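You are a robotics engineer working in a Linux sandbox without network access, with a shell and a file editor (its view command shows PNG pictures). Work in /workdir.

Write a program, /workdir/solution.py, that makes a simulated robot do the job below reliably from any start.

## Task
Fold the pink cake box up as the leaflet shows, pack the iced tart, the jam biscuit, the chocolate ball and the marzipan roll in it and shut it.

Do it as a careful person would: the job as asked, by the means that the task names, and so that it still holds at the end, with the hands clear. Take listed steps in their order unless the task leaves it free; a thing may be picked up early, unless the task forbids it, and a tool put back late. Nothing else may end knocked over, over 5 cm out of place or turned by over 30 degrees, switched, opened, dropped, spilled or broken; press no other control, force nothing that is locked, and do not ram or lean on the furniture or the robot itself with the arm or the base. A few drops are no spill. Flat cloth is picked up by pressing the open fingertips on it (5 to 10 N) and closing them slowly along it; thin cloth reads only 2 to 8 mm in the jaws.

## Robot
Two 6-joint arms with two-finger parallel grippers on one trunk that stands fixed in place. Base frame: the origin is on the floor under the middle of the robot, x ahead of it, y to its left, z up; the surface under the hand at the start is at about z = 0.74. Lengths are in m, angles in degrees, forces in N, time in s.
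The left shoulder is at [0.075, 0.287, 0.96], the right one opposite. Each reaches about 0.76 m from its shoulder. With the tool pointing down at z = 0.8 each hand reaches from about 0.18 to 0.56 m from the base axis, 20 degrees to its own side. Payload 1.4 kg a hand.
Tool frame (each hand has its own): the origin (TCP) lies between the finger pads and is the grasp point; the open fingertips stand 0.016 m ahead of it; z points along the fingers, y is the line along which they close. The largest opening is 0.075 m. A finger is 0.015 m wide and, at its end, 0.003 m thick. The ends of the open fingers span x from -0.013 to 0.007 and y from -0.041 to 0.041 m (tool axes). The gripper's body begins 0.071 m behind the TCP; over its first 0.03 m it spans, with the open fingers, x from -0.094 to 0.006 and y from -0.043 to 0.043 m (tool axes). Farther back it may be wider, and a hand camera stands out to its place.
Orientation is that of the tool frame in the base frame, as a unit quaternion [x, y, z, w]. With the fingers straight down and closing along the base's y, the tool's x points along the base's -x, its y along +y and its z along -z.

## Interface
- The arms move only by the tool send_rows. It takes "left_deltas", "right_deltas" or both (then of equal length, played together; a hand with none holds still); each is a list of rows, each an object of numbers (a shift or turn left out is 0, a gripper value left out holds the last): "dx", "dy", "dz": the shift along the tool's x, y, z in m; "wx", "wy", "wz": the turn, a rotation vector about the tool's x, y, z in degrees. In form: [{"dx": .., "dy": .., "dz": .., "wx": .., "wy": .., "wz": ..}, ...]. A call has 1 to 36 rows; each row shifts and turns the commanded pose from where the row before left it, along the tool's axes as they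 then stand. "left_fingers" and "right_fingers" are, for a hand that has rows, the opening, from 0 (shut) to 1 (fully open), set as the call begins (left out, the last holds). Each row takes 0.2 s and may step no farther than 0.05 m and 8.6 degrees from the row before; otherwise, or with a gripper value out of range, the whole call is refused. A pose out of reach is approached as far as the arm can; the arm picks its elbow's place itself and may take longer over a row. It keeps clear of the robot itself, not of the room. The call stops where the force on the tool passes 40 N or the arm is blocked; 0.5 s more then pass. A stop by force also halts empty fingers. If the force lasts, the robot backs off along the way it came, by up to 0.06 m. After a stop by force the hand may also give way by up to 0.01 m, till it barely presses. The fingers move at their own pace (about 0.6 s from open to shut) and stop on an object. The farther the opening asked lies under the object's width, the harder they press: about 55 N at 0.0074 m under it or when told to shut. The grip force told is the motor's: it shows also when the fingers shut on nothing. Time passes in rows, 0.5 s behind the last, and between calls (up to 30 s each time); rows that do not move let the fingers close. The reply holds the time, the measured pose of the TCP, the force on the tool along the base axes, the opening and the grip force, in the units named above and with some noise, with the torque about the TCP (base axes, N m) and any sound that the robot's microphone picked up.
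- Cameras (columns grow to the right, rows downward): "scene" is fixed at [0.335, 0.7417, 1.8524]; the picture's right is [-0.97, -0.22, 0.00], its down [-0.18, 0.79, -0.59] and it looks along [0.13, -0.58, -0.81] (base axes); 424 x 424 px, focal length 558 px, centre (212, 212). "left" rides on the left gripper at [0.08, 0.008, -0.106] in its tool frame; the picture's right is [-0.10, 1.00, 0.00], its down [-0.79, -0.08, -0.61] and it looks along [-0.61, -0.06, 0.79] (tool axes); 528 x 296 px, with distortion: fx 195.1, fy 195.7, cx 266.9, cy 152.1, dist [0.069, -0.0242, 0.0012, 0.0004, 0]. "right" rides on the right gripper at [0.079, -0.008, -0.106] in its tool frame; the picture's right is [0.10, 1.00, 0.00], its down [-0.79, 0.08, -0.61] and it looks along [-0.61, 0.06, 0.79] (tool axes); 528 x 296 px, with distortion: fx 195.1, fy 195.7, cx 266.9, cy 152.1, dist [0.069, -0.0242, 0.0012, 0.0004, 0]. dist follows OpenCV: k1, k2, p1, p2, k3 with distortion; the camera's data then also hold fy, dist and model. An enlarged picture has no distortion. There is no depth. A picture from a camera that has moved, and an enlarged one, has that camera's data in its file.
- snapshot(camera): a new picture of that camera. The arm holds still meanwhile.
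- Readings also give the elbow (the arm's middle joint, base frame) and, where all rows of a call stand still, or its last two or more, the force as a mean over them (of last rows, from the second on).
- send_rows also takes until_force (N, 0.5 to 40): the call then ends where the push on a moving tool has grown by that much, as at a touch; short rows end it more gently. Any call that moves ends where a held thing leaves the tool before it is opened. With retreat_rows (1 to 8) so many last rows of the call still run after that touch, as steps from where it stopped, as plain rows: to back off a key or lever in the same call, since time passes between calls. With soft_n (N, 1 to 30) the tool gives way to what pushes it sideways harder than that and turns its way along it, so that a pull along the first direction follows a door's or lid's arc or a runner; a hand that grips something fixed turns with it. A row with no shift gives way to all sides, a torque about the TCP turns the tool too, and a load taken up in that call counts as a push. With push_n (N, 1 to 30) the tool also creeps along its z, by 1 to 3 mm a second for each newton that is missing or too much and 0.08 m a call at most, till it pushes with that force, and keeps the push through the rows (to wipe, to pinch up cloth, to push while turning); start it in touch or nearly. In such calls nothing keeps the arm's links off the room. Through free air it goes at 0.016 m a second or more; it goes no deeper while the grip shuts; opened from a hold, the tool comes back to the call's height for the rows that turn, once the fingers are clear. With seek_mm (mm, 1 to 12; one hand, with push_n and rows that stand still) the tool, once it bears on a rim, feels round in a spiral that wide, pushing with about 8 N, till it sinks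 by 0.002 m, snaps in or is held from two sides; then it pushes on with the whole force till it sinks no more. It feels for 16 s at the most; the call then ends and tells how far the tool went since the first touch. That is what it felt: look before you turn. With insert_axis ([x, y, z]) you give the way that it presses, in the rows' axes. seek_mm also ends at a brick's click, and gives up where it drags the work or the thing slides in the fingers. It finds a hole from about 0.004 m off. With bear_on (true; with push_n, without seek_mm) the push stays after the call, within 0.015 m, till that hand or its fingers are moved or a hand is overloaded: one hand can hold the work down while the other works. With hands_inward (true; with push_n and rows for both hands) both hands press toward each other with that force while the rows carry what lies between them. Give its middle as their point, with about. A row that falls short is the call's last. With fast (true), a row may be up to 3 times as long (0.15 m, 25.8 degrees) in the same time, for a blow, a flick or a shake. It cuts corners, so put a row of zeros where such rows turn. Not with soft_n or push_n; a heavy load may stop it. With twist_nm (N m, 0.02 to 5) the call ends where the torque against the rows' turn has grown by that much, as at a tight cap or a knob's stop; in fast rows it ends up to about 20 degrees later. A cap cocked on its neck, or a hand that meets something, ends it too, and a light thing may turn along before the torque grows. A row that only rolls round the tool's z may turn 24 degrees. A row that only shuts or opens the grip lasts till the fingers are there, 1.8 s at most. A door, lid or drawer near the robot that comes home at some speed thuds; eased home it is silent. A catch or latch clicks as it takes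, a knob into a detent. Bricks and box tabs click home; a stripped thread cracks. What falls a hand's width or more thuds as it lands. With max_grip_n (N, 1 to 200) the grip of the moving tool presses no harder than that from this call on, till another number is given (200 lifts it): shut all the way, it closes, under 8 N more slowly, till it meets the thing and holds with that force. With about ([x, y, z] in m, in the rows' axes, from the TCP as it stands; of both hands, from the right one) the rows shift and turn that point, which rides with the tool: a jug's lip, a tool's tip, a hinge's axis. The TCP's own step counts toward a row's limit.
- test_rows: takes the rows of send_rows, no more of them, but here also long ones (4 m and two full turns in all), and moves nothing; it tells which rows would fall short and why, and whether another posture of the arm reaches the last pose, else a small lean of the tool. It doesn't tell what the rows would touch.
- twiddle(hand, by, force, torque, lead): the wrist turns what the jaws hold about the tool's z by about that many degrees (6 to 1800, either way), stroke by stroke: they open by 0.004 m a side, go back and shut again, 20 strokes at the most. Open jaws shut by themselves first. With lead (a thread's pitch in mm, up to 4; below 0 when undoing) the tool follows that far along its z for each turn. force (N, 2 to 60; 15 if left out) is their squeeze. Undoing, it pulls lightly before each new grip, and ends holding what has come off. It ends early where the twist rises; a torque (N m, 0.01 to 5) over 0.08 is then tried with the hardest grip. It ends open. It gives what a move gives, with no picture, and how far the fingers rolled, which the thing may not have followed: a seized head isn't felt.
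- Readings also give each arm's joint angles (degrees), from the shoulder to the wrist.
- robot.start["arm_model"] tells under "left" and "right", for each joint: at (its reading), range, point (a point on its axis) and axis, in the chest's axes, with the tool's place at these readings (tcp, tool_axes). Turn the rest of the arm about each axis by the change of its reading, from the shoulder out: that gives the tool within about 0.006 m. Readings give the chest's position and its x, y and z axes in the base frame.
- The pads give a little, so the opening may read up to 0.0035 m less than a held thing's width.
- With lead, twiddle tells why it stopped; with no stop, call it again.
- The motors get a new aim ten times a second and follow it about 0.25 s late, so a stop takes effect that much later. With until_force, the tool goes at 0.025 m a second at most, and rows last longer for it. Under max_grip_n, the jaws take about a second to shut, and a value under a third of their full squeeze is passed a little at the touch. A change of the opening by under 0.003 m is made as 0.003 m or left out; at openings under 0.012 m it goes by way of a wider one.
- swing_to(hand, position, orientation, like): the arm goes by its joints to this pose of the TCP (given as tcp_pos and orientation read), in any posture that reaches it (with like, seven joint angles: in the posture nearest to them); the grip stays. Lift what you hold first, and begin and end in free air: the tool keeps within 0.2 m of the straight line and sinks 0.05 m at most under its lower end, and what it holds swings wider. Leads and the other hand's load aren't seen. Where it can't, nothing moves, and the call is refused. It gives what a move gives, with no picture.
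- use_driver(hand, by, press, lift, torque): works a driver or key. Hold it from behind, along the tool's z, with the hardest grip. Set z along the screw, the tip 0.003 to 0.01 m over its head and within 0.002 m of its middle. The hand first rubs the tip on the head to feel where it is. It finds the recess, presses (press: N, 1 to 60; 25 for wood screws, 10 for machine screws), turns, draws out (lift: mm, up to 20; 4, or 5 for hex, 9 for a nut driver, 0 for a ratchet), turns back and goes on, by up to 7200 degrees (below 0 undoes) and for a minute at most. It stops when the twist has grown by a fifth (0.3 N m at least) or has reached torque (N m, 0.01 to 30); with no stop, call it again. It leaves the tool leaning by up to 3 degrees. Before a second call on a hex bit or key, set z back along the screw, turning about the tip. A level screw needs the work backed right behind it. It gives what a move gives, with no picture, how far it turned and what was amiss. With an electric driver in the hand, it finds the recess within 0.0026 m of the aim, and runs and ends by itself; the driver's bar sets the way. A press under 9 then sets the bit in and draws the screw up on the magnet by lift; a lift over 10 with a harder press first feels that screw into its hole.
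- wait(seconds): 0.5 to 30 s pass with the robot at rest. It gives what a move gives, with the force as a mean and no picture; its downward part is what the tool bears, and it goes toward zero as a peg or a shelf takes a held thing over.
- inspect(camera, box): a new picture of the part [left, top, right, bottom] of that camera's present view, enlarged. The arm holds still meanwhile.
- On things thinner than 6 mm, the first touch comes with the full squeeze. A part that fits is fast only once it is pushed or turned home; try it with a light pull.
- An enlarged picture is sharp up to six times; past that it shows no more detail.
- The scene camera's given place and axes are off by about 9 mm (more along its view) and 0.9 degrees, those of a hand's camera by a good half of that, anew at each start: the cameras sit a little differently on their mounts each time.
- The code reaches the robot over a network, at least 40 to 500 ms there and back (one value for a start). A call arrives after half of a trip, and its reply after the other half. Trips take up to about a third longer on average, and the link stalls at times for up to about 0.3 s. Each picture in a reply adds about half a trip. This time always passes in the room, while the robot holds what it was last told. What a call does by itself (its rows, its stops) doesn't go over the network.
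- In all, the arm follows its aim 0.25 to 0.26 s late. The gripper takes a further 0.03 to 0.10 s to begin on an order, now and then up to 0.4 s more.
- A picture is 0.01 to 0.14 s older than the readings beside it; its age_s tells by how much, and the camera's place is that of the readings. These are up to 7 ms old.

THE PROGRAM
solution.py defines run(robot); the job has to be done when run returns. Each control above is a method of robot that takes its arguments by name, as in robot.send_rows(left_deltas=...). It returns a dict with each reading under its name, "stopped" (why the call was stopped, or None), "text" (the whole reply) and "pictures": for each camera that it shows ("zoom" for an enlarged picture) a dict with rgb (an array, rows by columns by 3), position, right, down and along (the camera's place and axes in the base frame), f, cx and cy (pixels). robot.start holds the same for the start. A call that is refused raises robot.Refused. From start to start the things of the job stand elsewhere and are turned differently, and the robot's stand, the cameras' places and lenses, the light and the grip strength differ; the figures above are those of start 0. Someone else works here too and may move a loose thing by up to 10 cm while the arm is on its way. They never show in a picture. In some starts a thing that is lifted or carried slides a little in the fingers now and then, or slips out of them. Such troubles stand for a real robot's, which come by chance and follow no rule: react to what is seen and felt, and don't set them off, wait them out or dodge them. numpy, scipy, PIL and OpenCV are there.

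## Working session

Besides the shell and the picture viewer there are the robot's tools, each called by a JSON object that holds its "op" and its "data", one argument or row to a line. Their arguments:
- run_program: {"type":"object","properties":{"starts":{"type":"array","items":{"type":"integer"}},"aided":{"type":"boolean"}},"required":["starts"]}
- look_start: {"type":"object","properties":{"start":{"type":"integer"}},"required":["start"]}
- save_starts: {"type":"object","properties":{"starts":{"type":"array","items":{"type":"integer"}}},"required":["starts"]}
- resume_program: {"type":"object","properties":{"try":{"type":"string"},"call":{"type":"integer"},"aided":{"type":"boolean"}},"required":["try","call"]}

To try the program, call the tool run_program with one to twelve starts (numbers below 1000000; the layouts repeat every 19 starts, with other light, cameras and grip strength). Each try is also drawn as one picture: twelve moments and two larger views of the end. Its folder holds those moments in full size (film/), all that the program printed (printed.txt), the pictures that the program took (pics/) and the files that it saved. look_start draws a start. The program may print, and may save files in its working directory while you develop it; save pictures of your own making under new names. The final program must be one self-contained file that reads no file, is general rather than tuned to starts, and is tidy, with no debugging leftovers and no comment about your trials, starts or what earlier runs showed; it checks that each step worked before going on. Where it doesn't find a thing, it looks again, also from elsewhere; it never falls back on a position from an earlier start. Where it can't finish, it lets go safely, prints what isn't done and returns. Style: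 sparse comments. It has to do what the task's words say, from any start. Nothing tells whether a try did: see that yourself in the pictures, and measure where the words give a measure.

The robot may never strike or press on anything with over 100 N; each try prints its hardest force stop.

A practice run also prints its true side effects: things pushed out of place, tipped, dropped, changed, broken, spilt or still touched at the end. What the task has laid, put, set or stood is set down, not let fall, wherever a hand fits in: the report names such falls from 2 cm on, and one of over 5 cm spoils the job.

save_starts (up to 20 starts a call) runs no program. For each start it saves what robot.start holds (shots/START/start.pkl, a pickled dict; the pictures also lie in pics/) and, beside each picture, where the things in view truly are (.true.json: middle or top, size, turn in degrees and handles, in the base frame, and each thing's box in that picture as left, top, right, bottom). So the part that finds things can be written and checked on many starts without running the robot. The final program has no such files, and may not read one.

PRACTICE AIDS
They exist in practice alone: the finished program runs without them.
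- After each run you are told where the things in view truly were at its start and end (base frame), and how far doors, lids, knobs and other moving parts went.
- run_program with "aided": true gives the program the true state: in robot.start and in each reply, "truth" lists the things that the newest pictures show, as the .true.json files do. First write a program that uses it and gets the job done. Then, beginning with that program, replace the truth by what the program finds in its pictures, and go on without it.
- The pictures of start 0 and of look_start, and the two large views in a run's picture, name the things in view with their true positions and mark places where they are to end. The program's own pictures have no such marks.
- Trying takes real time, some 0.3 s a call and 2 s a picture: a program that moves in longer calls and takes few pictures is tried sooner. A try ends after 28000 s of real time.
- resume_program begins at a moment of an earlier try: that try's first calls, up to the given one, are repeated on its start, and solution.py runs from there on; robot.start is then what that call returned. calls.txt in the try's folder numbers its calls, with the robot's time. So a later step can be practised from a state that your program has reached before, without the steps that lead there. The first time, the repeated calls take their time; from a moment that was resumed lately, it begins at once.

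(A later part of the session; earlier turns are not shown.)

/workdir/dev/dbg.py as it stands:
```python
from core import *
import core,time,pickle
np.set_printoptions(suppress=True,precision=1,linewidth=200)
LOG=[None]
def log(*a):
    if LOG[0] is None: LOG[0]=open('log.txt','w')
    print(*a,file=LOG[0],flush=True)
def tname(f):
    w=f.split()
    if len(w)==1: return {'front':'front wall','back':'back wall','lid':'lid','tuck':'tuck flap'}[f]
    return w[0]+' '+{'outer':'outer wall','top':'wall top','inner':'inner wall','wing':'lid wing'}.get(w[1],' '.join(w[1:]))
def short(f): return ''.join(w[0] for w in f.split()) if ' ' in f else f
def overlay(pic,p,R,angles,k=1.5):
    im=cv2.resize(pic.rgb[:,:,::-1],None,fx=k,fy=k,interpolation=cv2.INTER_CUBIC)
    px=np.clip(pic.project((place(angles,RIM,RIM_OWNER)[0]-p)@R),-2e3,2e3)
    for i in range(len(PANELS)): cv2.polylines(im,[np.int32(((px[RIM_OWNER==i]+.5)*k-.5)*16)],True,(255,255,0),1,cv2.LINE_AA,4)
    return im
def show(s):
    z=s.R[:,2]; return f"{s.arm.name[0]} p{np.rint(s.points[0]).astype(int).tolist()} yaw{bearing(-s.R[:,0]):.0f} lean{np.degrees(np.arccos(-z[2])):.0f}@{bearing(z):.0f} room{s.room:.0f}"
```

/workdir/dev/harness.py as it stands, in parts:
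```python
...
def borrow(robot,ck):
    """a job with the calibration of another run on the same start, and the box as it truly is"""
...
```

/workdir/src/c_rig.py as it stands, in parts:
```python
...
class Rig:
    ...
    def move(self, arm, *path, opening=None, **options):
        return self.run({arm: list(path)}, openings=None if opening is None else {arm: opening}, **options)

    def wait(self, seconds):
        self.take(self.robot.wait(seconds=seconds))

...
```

```bash
cd /workdir && ls runs/098_start30625/; cat runs/098_start30625/log* | cut -c1-150; sed -n 1,60p dev/harness.py
```

```text
calls.txt
film
film.png
log.txt
pics
printed.txt
solution.py
start 901.0 51.9 0.1 None
30 904.3 29.9 0.0 None
  906.2 29.9 0.1 None
26 908.3 26.200000000000003 0.4 None
  910.3 26.200000000000003 0.0 None
23 912.8 21.3 4.6 None
  914.6 21.3 4.8 None
20 916.8 21.3 4.6 None
  918.7 21.3 4.9 None
40 920.6 40.5 0.1 None
21 923.7 22.2 3.4 None
  925.6 22.2 2.6 None
40 927.6 40.300000000000004 0.1 None
max 1 931.0 24.400000000000002 1.2 None
  932.8 24.400000000000002 0.8 None
  934.7 24.400000000000002 0.7 None
40 936.6 40.5 0.1 None
max 2 939.7 21.3 5.1 None
  941.5 21.3 4.4 None
  943.4 21.3 5.1 None
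40 945.3 40.300000000000004 0.1 None
max 3 948.3 22.2 2.8 None
  950.2 22.2 3.3 None
  952.1 22.2 3.0 None
40 954.0 40.300000000000004 0.1 None
max 4.5 956.9 20.0 7.4 None
  958.8 20.0 7.0 None
  960.7 20.0 7.1 None
40 962.6 40.0 0.1 None
from dbg import *
import traceback,os,copy
class Wrap:
    def __init__(s,robot): s._r=robot; s.start=robot.start; s.Refused=robot.Refused; s.n=0; s.truth={}; s.seen=[]; s.t=0; s.lastpics={}; s.eat(robot.start)
    def eat(s,r):
        if 'truth' in r:
            s.seen=[t['name'].replace('pink cake box ','') for t in r['truth']]
            for n,t in zip(s.seen,r['truth']): s.truth[n]=t
        if 'right' in r.get('pictures',{}): s.lastpic=r['pictures']['right']
        s.lastpics.update(r.get('pictures',{}))
        if 'left_ft_force' in r: s.F={k:np.linalg.norm(r[k+'_ft_force']) for k in('left','right')}
        s.t=r.get('t',s.t); s.reply=r; return r
    def __getattr__(s,k):
        f=getattr(s._r,k)
        def g(**kw):
            s.n+=1; r=s.eat(f(**kw))
            if k not in('snapshot','inspect'):
                ex=[l[:210] for l in r['text'].split('\n') if not l.startswith(('left_','right_','t:','chest','left joints','right joints','stops so','stopped: None','stopped: no'))]
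                if max(s.F.values())>28: log('  F',s.n,{k[0]:np.round(r[k+'_ft_force']).astype(int).tolist() for k in s.F if s.F[k]>28},[f.name for f in traceback.extract_stack()[-6:-2] if f.name not in('move','go','run')][-1:])
                if ex: log('  #',s.n,ex,*([repr(r['stopped'])[:60]] if r['stopped'] else []))
            return r
        return g
def dev(Base):
    class Dev(Base):
        verbose=True
        def note(s,tag,arm=None,at=O):
            if not s.verbose: return
            r=s.robot
            if arm is not None and r.truth and s.last!=r.n: r.snapshot(camera=arm.name)
            a=' '.join(f"{short(f)}={r.truth[tname(f)]['now']:.0f}({s.angle(f):.0f})" for f in FLAPS if tname(f) in r.seen and (abs(r.truth[tname(f)]['now'])>2 or abs(s.angle(f))>2) and not (abs(s.angle(f)-89)<2.5 and abs(r.truth[tname(f)]['now']-89.5)<3))
            b=r.truth.get('pink cake box')
            log(f'{r.n} {r.t:.0f}s {tag}',*([arm.name[0],s.where(arm,at),'f',s.push(arm),f'w{arm.width:.0f}',*(['e',arm.strain()] if s.errs else [])] if arm else []),*[f'F{k[0]}{v:.0f}' for k,v in r.F.items() if v>26],'|',a,'|',*([np.array([b['centre'][0]*1e3,b['centre'][1]*1e3,wrap(b['yaw']+90)]).astype(int),f"tilt{b['tilt']}"*(b['tilt']>0)] if b else []),np.rint(s.state[BOX]).astype(int))
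        last=-1; errs=False; clicks=0
        def judge(s,arm,pic,*a):
            p0=s.where(arm); before=copy.deepcopy({k:v for k,v in s.__dict__.items() if k in('state','covariance','left','right','arms','fixed')})
            t0=time.process_time(); ok=Base.judge(s,arm,pic,*a); r=s.robot; s.last=r.n; d=np.linalg.norm(s.where(arm)-p0); b=s.best
            T={f:r.truth[tname(f)]['now'] for f in FLAPS if tname(f) in r.seen}
            off=[f"{short(f)}={T[f]:.0f}({s.angle(f):.0f})" for f in T if abs(T[f]-s.angle(f))>7]
            if not ok or d>10 or b.inliers<45 or b.spill>0.015 or b.surprise>30 or off: log(f'  look#{r.n} {arm.name[0]} ok={ok} shift {d:.0f} n{b.inliers} sp{b.spill:.3f} bare{b.bare:.2f} su{b.surprise:.0f} {time.process_time()-t0:.1f}s',*off)
            os.makedirs('ov',exist_ok=True); cv2.imwrite(f'ov/{r.n:03d}.jpg',overlay(pic,*s.view(arm,b.state),b.state[ANGLES]))
            pickle.dump((before,arm.name,r.lastpics[arm.name],a,T),open(f'ov/{r.n:03d}.pkl','wb'))
            return ok
        def snapshot(s,arm):
            s.pic=Base.snapshot(s,arm)
            if arm is s.right and s.step=='pack':
                T=s.robot.truth; s.shots.append(dict(n=s.robot.n,known=dict(s.cakes),state=s.state[:3].copy(),data=s.robot.lastpic,cam=arm.camera(s.state),pose=s.pose(arm),w=arm.width,truth={n:T[n] for n in CAKES if n in s.robot.seen},by=traceback.extract_stack()[-2].name))
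                pickle.dump(s.shots,open('cakes.pkl','wb'))
            return s.pic
        step=None
        def ck(s,name):
            s.__dict__.pop("note",None)
            d={k:v for k,v in s.__dict__.items() if k not in('robot','pic','sight','shots','best')}
            pickle.dump((d,s.robot.n,s.robot.truth),open(f'ck_{name}.pkl','wb')); log(f'== ck {name} call {s.robot.n} t {s.robot.t}')
        def film(s,size=450,p=None):
            c=s.scene0; d=(box_frame(s.state)[0]+[0,0,50] if p is None else p)-c.position; u,v=c.project(d@c.axes); r=c.focal[0]*size/2/(d@c.axes[:,2])
            u,v=np.clip([u,v],r,424-r); z=s.robot.inspect(camera='scene',box=[float(x) for x in(u-r,v-r,u+r,v+r)])['pictures']['zoom']
            os.makedirs('ov',exist_ok=True); cv2.imwrite(f'ov/{s.robot.n:03d}z.jpg',z['rgb'][:,:,::-1])
        def zoom(s,arm,at=O,r=45):
            p,A=arm.camera_mount(s.state); u,v=s.pic0.project((at-p)@A)
            u,v=np.clip(u,r,528-r),np.clip(v,r,296-r); z=s.robot.inspect(camera=arm.name,box=[float(x) for x in(u-r,v-r,u+r,v+r)])['pictures']['zoom']
```

```bash
cd /workdir && grep -n "before\| grip \[" runs/095_start30625/log.txt | cut -c1-140 | head -12; sed -n 60,120p dev/harness.py
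```

```text
69:258 514s before r [  -1.4 -185.1    8.3] f [ 0.1 -0.  -0.2] w56 | front=82(83) back=60(60) lbe=85(89) ro=-0(2) rt=33(25) ri=4(8) rfe=90(8
90:318 632s before l [ -0.2 185.3   6.7] f [-0.6  0.1  0.1] w56 | lt=29(28) li=4(4) lbe=86(86) | [383 212   2]  [369 230   5]
110:377 751s before [-4.7 -1.5 -7.7] | lw=10(16) | [346 118  35]  [337 137  38]
112:379 755s grip [6.4 0.  3.5] r [ -56.9 -377.5   10.1] f [-0.2  0.2 -0.1] w45 | lw=10(16) | [346 118  35]  [337 137  38]
123:404 799s before [-4.4 -2.2 -6.1] | lw=10(12) | [346 118  35]  [338 137  38]
125:406 804s grip [6.5 0.  5.8] r [ -28.3 -382.2   11.8] f [ 0.2 -0.  -1.3] w38 | lw=10(12) | [346 118  35]  [338 137  38]
132:427 845s before [-0.9 -2.  -4.8] | lid=-44(-43) lw=10(11) | [346 118  35]  [337 136  38]
134:429 849s grip [ 5.2 -0.   4.9] r [  49.8 -433.6   10.7] f [-0.4  0.2 -0. ] w34 | lid=-44(-43) lw=10(11) | [346 118  35]  [337 136  38]
142:452 896s before [-3.5 -0.1 -6.7] | lw=10(12) | [345 119  35]  [338 135  38]
144:454 902s grip [ 6.9 -0.   4.3] r [  93.2 -351.7   11.3] f [ 0.4 -0.3 -0.8] w15 | lw=10(12) | [345 119  35]  [338 135  38]
149:464 929s before [ 0.6  0.3 -7.1] | lw=10(12) | [345 119  35]  [338 135  38]
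151:466 934s grip [ 4.  -0.   7.2] r [  94.5 -351.9   12.2] f [-0.4  0.3 -0.2] w16 | lw=10(12) | [345 119  35]  [338 135  38]
            u,v=np.clip(u,r,528-r),np.clip(v,r,296-r); z=s.robot.inspect(camera=arm.name,box=[float(x) for x in(u-r,v-r,u+r,v+r)])['pictures']['zoom']
            os.makedirs('ov',exist_ok=True); cv2.imwrite(f'ov/{s.robot.n:03d}h.jpg',z['rgb'][:,:,::-1])
        def peek(s,arm,point,r=30,flat=None):
            p,A=s.view(arm); u,v=s.pic0.project((point-p)@A)
            u,v=np.clip(u,r,528-r),np.clip(v,r,296-r); z=s.robot.inspect(camera=arm.name,box=[float(x) for x in(u-r,v-r,u+r,v+r)])['pictures']['zoom']
            os.makedirs('ov',exist_ok=True); cv2.imwrite(f'ov/{s.robot.n:03d}p.jpg',z['rgb'][:,:,::-1])
            if flat:
                zp=Picture(z); wide=s.pic; A2=A@(wide.axes.T@zp.axes); k=12
                gu,gv=np.meshgrid(np.arange(-flat*k,flat*k)/k,np.arange(-15*k,15*k)/k)
                P=np.stack([point[0]+gu,point[1]-gv,0*gu+point[2]],-1); px=zp.project((P-p)@A2).astype(np.float32)
                im=cv2.remap(z['rgb'][:,:,::-1],px[...,0],px[...,1],cv2.INTER_LINEAR)
                for m in range(-14,15,2): cv2.line(im,(0,(15-m)*k),(10+10*(m%10==0),(15-m)*k),(255,0,0))
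                for m in range(-flat,flat,2): cv2.line(im,((flat+m)*k,0),((flat+m)*k,10+10*(m%10==0)),(255,0,0))
                cv2.imwrite(f'ov/{s.robot.n:03d}f.jpg',im)
        pic0=Picture(pickle.load(open('/workdir/shots/0/start.pkl','rb'))['pictures']['left'])
    def make(robot,ck=None):
        w=Wrap(robot)
        if ck is None:
            g=Dev(w); g.scene0=Picture(robot.start['pictures']['scene']); return g
        g=Dev.__new__(Dev); d,w.n,w.truth=pickle.load(open(ck,'rb')); g.__dict__.update(d); g.robot=w
        for a in g.arms:
            if not hasattr(a,'adrift'): a.adrift=False
        return g
    return make
def guard(f):
    def run(robot):
        try: f(robot)
        except Exception: log(traceback.format_exc()[-700:])
    return run
NAMES=[s[0].__name__ for s in STEPS]
def drive(robot,ck=None,until=None,cls=None):
    g=dev(cls or Closer)(robot,ck); g.shots=[]
    if ck is None: g.park(g.right)
    name=ck and os.path.basename(ck)[3:-4]
    first=0 if ck is None else NAMES.index({'find_blank':'survey','set_box':'fold_left_side'}.get(name,name))+1
    if not hasattr(g,'packed'): g.cakes,g.packed,g.places,g.surveys={},[],[],0
    for step,(_,_,flaps) in zip(NAMES[first:],STEPS[first:]):
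        g.step=step
        def logged(g):
            try: getattr(g,step)()
            except Exception as e:
                log('RETRY',g.robot.n,repr(e),[f.name for f in traceback.extract_tb(e.__traceback__)][1:]); g.film(); raise
        try: attempt(g,logged,flaps)
        except Exception:
            log(traceback.format_exc()[-300:]); print('FAILED in',step); g.film(); break
        if step=='pack' and g.robot.truth:
            T=g.robot.truth; b=T['pink cake box']; B=rot(Z,b['yaw']+90)
            log('  ',*[f"{n[:5]} {(np.array(T[n]['centre'])-b['centre'])*1e3@B} t{T[n]['tilt']}" for n in CAKES])
        g.ck(step)
        if step==until: return g
    g.clear_hands()
    return g
def borrow(robot,ck):
    """a job with the calibration of another run on the same start, and the box as it truly is"""
    g=dev(Closer)(robot,ck); g.shots=[]; r=g.robot; r.n=0; g.wait(0.5)
    for a in g.arms: a.halt(); a.drag=0*a.drag; a.sag=0*a.sag; a.adrift=False
    for c in('scene','left','right'): r.snapshot(camera=c)
    b=r.truth['pink cake box']; g.state[BOX]=b['centre'][0]*1e3,b['centre'][1]*1e3,wrap(b['yaw']+90); g.loosen(4,2)
    for f in FLAPS:
        if tname(f) in r.truth: g.expect(f,r.truth[tname(f)]['now'],2)
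    return g
```

```bash
cd /workdir && cat > solution.py <<'EOF'
import sys; sys.path.insert(0,'/workdir/dev')
from harness import *
@guard
def run(robot):
    g=borrow(robot,'/workdir/runs/095_start30625/ck_fold_left_side.pkl'); g.step='x'; a=g.right
    def st(t): log(t,round(g.robot.t,1),round(a.width,1),g.robot.reply['right_gripper_force'],g.stopped)
    g.wait(0.5); w=a.width
    st('start')
    for m in (1,1,2,2,2,2.5,2.5,2.5,3,3,3):
        g.move(a,opening=0,max_grip_n=m,pause=5); st(f'max {m}')
        g.move(a,opening=w-np.random.rand()*6,pause=3,max_grip_n=200)
EOF
```

```text
(no output)
```

{"op": "resume_program", "data": {
  "try": "095_start30625",
  "call": 377,
  "aided": true
}}

```text
start 30625: the program ran to its end; ended at 816 s after 27 calls; force stops 0; side effects: none; picture: runs/099_start30625/film.png
truly, at the start (base frame, m): pink cake box middle [0.458, 0.169, 0.741], turned -88.0 degrees; iced tart middle [0.51, -0.221, 0.756], turned 95.0 degrees; pink cake box inside top [0.462, 0.169, 0.742], turned -88.0 degrees; jam biscuit middle [0.501, -0.125, 0.756], turned 95.0 degrees; chocolate ball middle [0.629, -0.209, 0.759], turned 95.0 degrees; marzipan roll middle [0.62, -0.114, 0.756], turned 101.0 degrees; pink cake box right front ear middle [0.378, 0.053, 0.741], turned to -0.0 degrees (shut 90.0, open 0.0); pink cake box front wall middle [0.374, 0.167, 0.741], turned to 0.0 degrees (shut 90.0, open 0.0); pink cake box right outer wall middle [0.461, 0.052, 0.741], turned to -0.0 degrees (shut 90.0, open 0.0); pink cake box right wall top middle [0.462, 0.024, 0.741], turned to 0.0 degrees (shut 90.0, open 0.0); pink cake box right inner wall middle [0.463, -0.004, 0.741], turned to 0.0 degrees (shut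 90.0, open 0.0); pink cake box left front ear middle [0.372, 0.281, 0.741], turned to -0.0 degrees (shut 90.0, open 0.0); pink cake box left outer wall middle [0.455, 0.286, 0.741], turned to -0.0 degrees (shut 90.0, open 0.0); pink cake box right back ear middle [0.544, 0.057, 0.741], turned to 0.0 degrees (shut 90.0, open 0.0); pink cake box back wall middle [0.543, 0.171, 0.741], turned to -0.0 degrees (shut 90.0, open 0.0); pink cake box left wall top middle [0.454, 0.314, 0.741], turned to 0.0 degrees (shut 90.0, open 0.0)
truly, at the end (base frame, m): pink cake box middle [0.346, 0.118, 0.741], turned -55.0 degrees; iced tart middle [0.511, -0.221, 0.756], turned 96.0 degrees; pink cake box inside top [0.349, 0.12, 0.742], turned -55.0 degrees; jam biscuit middle [0.501, -0.125, 0.756], turned 95.0 degrees; chocolate ball middle [0.629, -0.209, 0.759], turned 95.0 degrees; marzipan roll middle [0.62, -0.114, 0.756], turned 101.0 degrees; cake sheet middle [0.565, -0.167, 0.744], turned 95.0 degrees; pink cake box left lid wing middle [0.368, 0.259, 0.837], turned to 9.5 degrees (shut 90.0, open 0.0); pink cake box right front ear middle [0.37, 0.026, 0.766], turned to 89.5 degrees (shut 90.0, open 0.0); pink cake box right wall top middle [0.398, 0.046, 0.793], turned to 88.4 degrees (shut 90.0, open 0.0); pink cake box right inner wall middle [0.396, 0.048, 0.768], turned to 92.0 degrees (shut 90.0, open 0.0); pink cake box tuck flap middle [0.474, 0.209, 0.89], turned to 0.8 degrees (shut 90.0, open 0.0); pink cake box left wall top middle [0.295, 0.19, 0.793], turned to 90.6 degrees (shut 90.0, open 0.0); pink cake box right lid wing middle [0.488, 0.094, 0.835], turned to 0.2 degrees (shut 90.0, open 0.0); pink cake box left outer wall middle [0.293, 0.192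, 0.767], turned to 89.5 degrees (shut 90.0, open 0.0); pink cake box lid middle [0.428, 0.176, 0.833], turned to -44.4 degrees (shut 90.0, open 0.0)
truly, parts that move: pink cake box right front ear turns from 90 (shut) to 0 (open) degrees: -0 at the start, -8 to 151.6 on the way, 89.5 at the end; pink cake box front wall turns from 90 (shut) to 0 (open) degrees: 0 at the start, 0 to 144.6 on the way, 89.1 at the end; pink cake box right outer wall turns from 90 (shut) to 0 (open) degrees: -0 at the start, -0.1 to 90.5 on the way, 89.5 at the end; pink cake box right wall top turns from 90 (shut) to 0 (open) degrees: 0 at the start, -0.5 to 101.2 on the way, 88.4 at the end; pink cake box right inner wall turns from 90 (shut) to 0 (open) degrees: 0 at the start, -0.3 to 108.1 on the way, 92 at the end; pink cake box left front ear turns from 90 (shut) to 0 (open) degrees: -0 at the start, -8 to 151.7 on the way, 89.5 at the end; pink cake box left outer wall turns from 90 (shut) to 0 (open) degrees: -0 at the start, -0 to 90.5 on the way, 89.5 at the end; pink cake box right back ear turns from 90 (shut) to 0 (open) degrees: 0 at the start, -2.5 to 151.8 on the way, 89.5 at the end
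```

{"op": "resume_program", "data": {
  "try": "095_start30625",
  "call": 452,
  "aided": true
}}

```text
start 30625: the program ran to its end; ended at 964 s after 27 calls; force stops 0; side effects: none; picture: runs/100_start30625/film.png
truly, at the start (base frame, m): pink cake box middle [0.458, 0.169, 0.741], turned -88.0 degrees; iced tart middle [0.51, -0.221, 0.756], turned 95.0 degrees; pink cake box inside top [0.462, 0.169, 0.742], turned -88.0 degrees; jam biscuit middle [0.501, -0.125, 0.756], turned 95.0 degrees; chocolate ball middle [0.629, -0.209, 0.759], turned 95.0 degrees; marzipan roll middle [0.62, -0.114, 0.756], turned 101.0 degrees; pink cake box right front ear middle [0.378, 0.053, 0.741], turned to -0.0 degrees (shut 90.0, open 0.0); pink cake box front wall middle [0.374, 0.167, 0.741], turned to 0.0 degrees (shut 90.0, open 0.0); pink cake box right outer wall middle [0.461, 0.052, 0.741], turned to -0.0 degrees (shut 90.0, open 0.0); pink cake box right wall top middle [0.462, 0.024, 0.741], turned to 0.0 degrees (shut 90.0, open 0.0); pink cake box right inner wall middle [0.463, -0.004, 0.741], turned to 0.0 degrees (shut 90.0, open 0.0); pink cake box left front ear middle [0.372, 0.281, 0.741], turned to -0.0 degrees (shut 90.0, open 0.0); pink cake box left outer wall middle [0.455, 0.286, 0.741], turned to -0.0 degrees (shut 90.0, open 0.0); pink cake box right back ear middle [0.544, 0.057, 0.741], turned to 0.0 degrees (shut 90.0, open 0.0); pink cake box back wall middle [0.543, 0.171, 0.741], turned to -0.0 degrees (shut 90.0, open 0.0); pink cake box left wall top middle [0.454, 0.314, 0.741], turned to 0.0 degrees (shut 90.0, open 0.0)
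truly, at the end (base frame, m): pink cake box middle [0.345, 0.119, 0.741], turned -55.0 degrees; iced tart middle [0.388, 0.107, 0.754], turned 113.0 degrees; pink cake box inside top [0.348, 0.121, 0.742], turned -55.0 degrees; jam biscuit middle [0.316, 0.128, 0.754], turned 133.0 degrees; chocolate ball middle [0.344, 0.17, 0.757], turned 124.0 degrees; marzipan roll middle [0.617, -0.115, 0.756], turned 102.0 degrees; cake sheet middle [0.565, -0.167, 0.744], turned 95.0 degrees; pink cake box left lid wing middle [0.368, 0.259, 0.837], turned to 9.5 degrees (shut 90.0, open 0.0); pink cake box right lid wing middle [0.487, 0.094, 0.835], turned to 0.2 degrees (shut 90.0, open 0.0); pink cake box right wall top middle [0.396, 0.046, 0.793], turned to 88.3 degrees (shut 90.0, open 0.0); pink cake box right inner wall middle [0.395, 0.048, 0.768], turned to 91.9 degrees (shut 90.0, open 0.0); pink cake box right front ear middle [0.369, 0.027, 0.766], turned to 89.5 degrees (shut 90.0, open 0.0); cake box leaflet middle [0.869, 0.031, 0.873], turned -105.0 degrees; pink cake box tuck flap middle [0.473, 0.209, 0.89], turned to 0.8 degrees (shut 90.0, open 0.0); pink cake box left wall top middle [0.294, 0.191, 0.793], turned to 90.6 degrees (shut 90.0, open 0.0); pink cake box left outer wall middle [0.293, 0.193, 0.767], turned to 89.5 degrees (shut 90.0, open 0.0)
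truly, parts that move: pink cake box right front ear turns from 90 (shut) to 0 (open) degrees: -0 at the start, -0 to 89.5 on the way, 89.5 at the end; pink cake box front wall turns from 90 (shut) to 0 (open) degrees: 0 at the start, 0 to 0 on the way, 0 at the end; pink cake box right outer wall turns from 90 (shut) to 0 (open) degrees: -0 at the start, -0 to -0 on the way, -0 at the end; pink cake box right wall top turns from 90 (shut) to 0 (open) degrees: 0 at the start, 0 to 88.3 on the way, 88.3 at the end; pink cake box right inner wall turns from 90 (shut) to 0 (open) degrees: 0 at the start, 0 to 91.9 on the way, 91.9 at the end; pink cake box left front ear turns from 90 (shut) to 0 (open) degrees: -0 at the start, -0 to -0 on the way, -0 at the end; pink cake box left outer wall turns from 90 (shut) to 0 (open) degrees: -0 at the start, -0 to 89.5 on the way, 89.5 at the end; pink cake box right back ear turns from 90 (shut) to 0 (open) degrees: 0 at the start, 0 to 0 on the way, 0 at the end
```

```bash
cd /workdir && cat runs/099_start30625/log.txt; cat runs/100_start30625/log.txt
```

```text
start 755.9 75.0 0.0 None
max 1 759.4 47.3 2.1 None
max 1 764.8 50.6 0.7 None
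max 2 770.2 46.2 2.5 None
max 2 775.6 47.5 1.7 None
max 2 780.8 47.1 2.5 None
max 2.5 786.2 47.1 2.1 None
max 2.5 791.4 47.3 2.1 None
max 2.5 797.0 46.2 2.6 None
max 3 802.7 44.2 4.5 None
max 3 808.3 46.9 2.6 None
max 3 813.5 46.4 2.6 None
start 901.0 51.9 0.1 None
max 1 904.9 24.2 1.1 None
max 1 910.4 22.0 3.7 None
max 2 916.0 21.8 3.6 None
max 2 921.6 21.6 4.0 None
max 2 927.4 23.8 1.9 None
max 2.5 933.3 23.3 2.4 None
max 2.5 938.9 22.9 2.7 None
max 2.5 944.6 20.5 7.0 None
max 3 950.2 22.2 2.9 None
max 3 956.0 22.2 3.3 None
max 3 961.9 20.7 6.5 None
```

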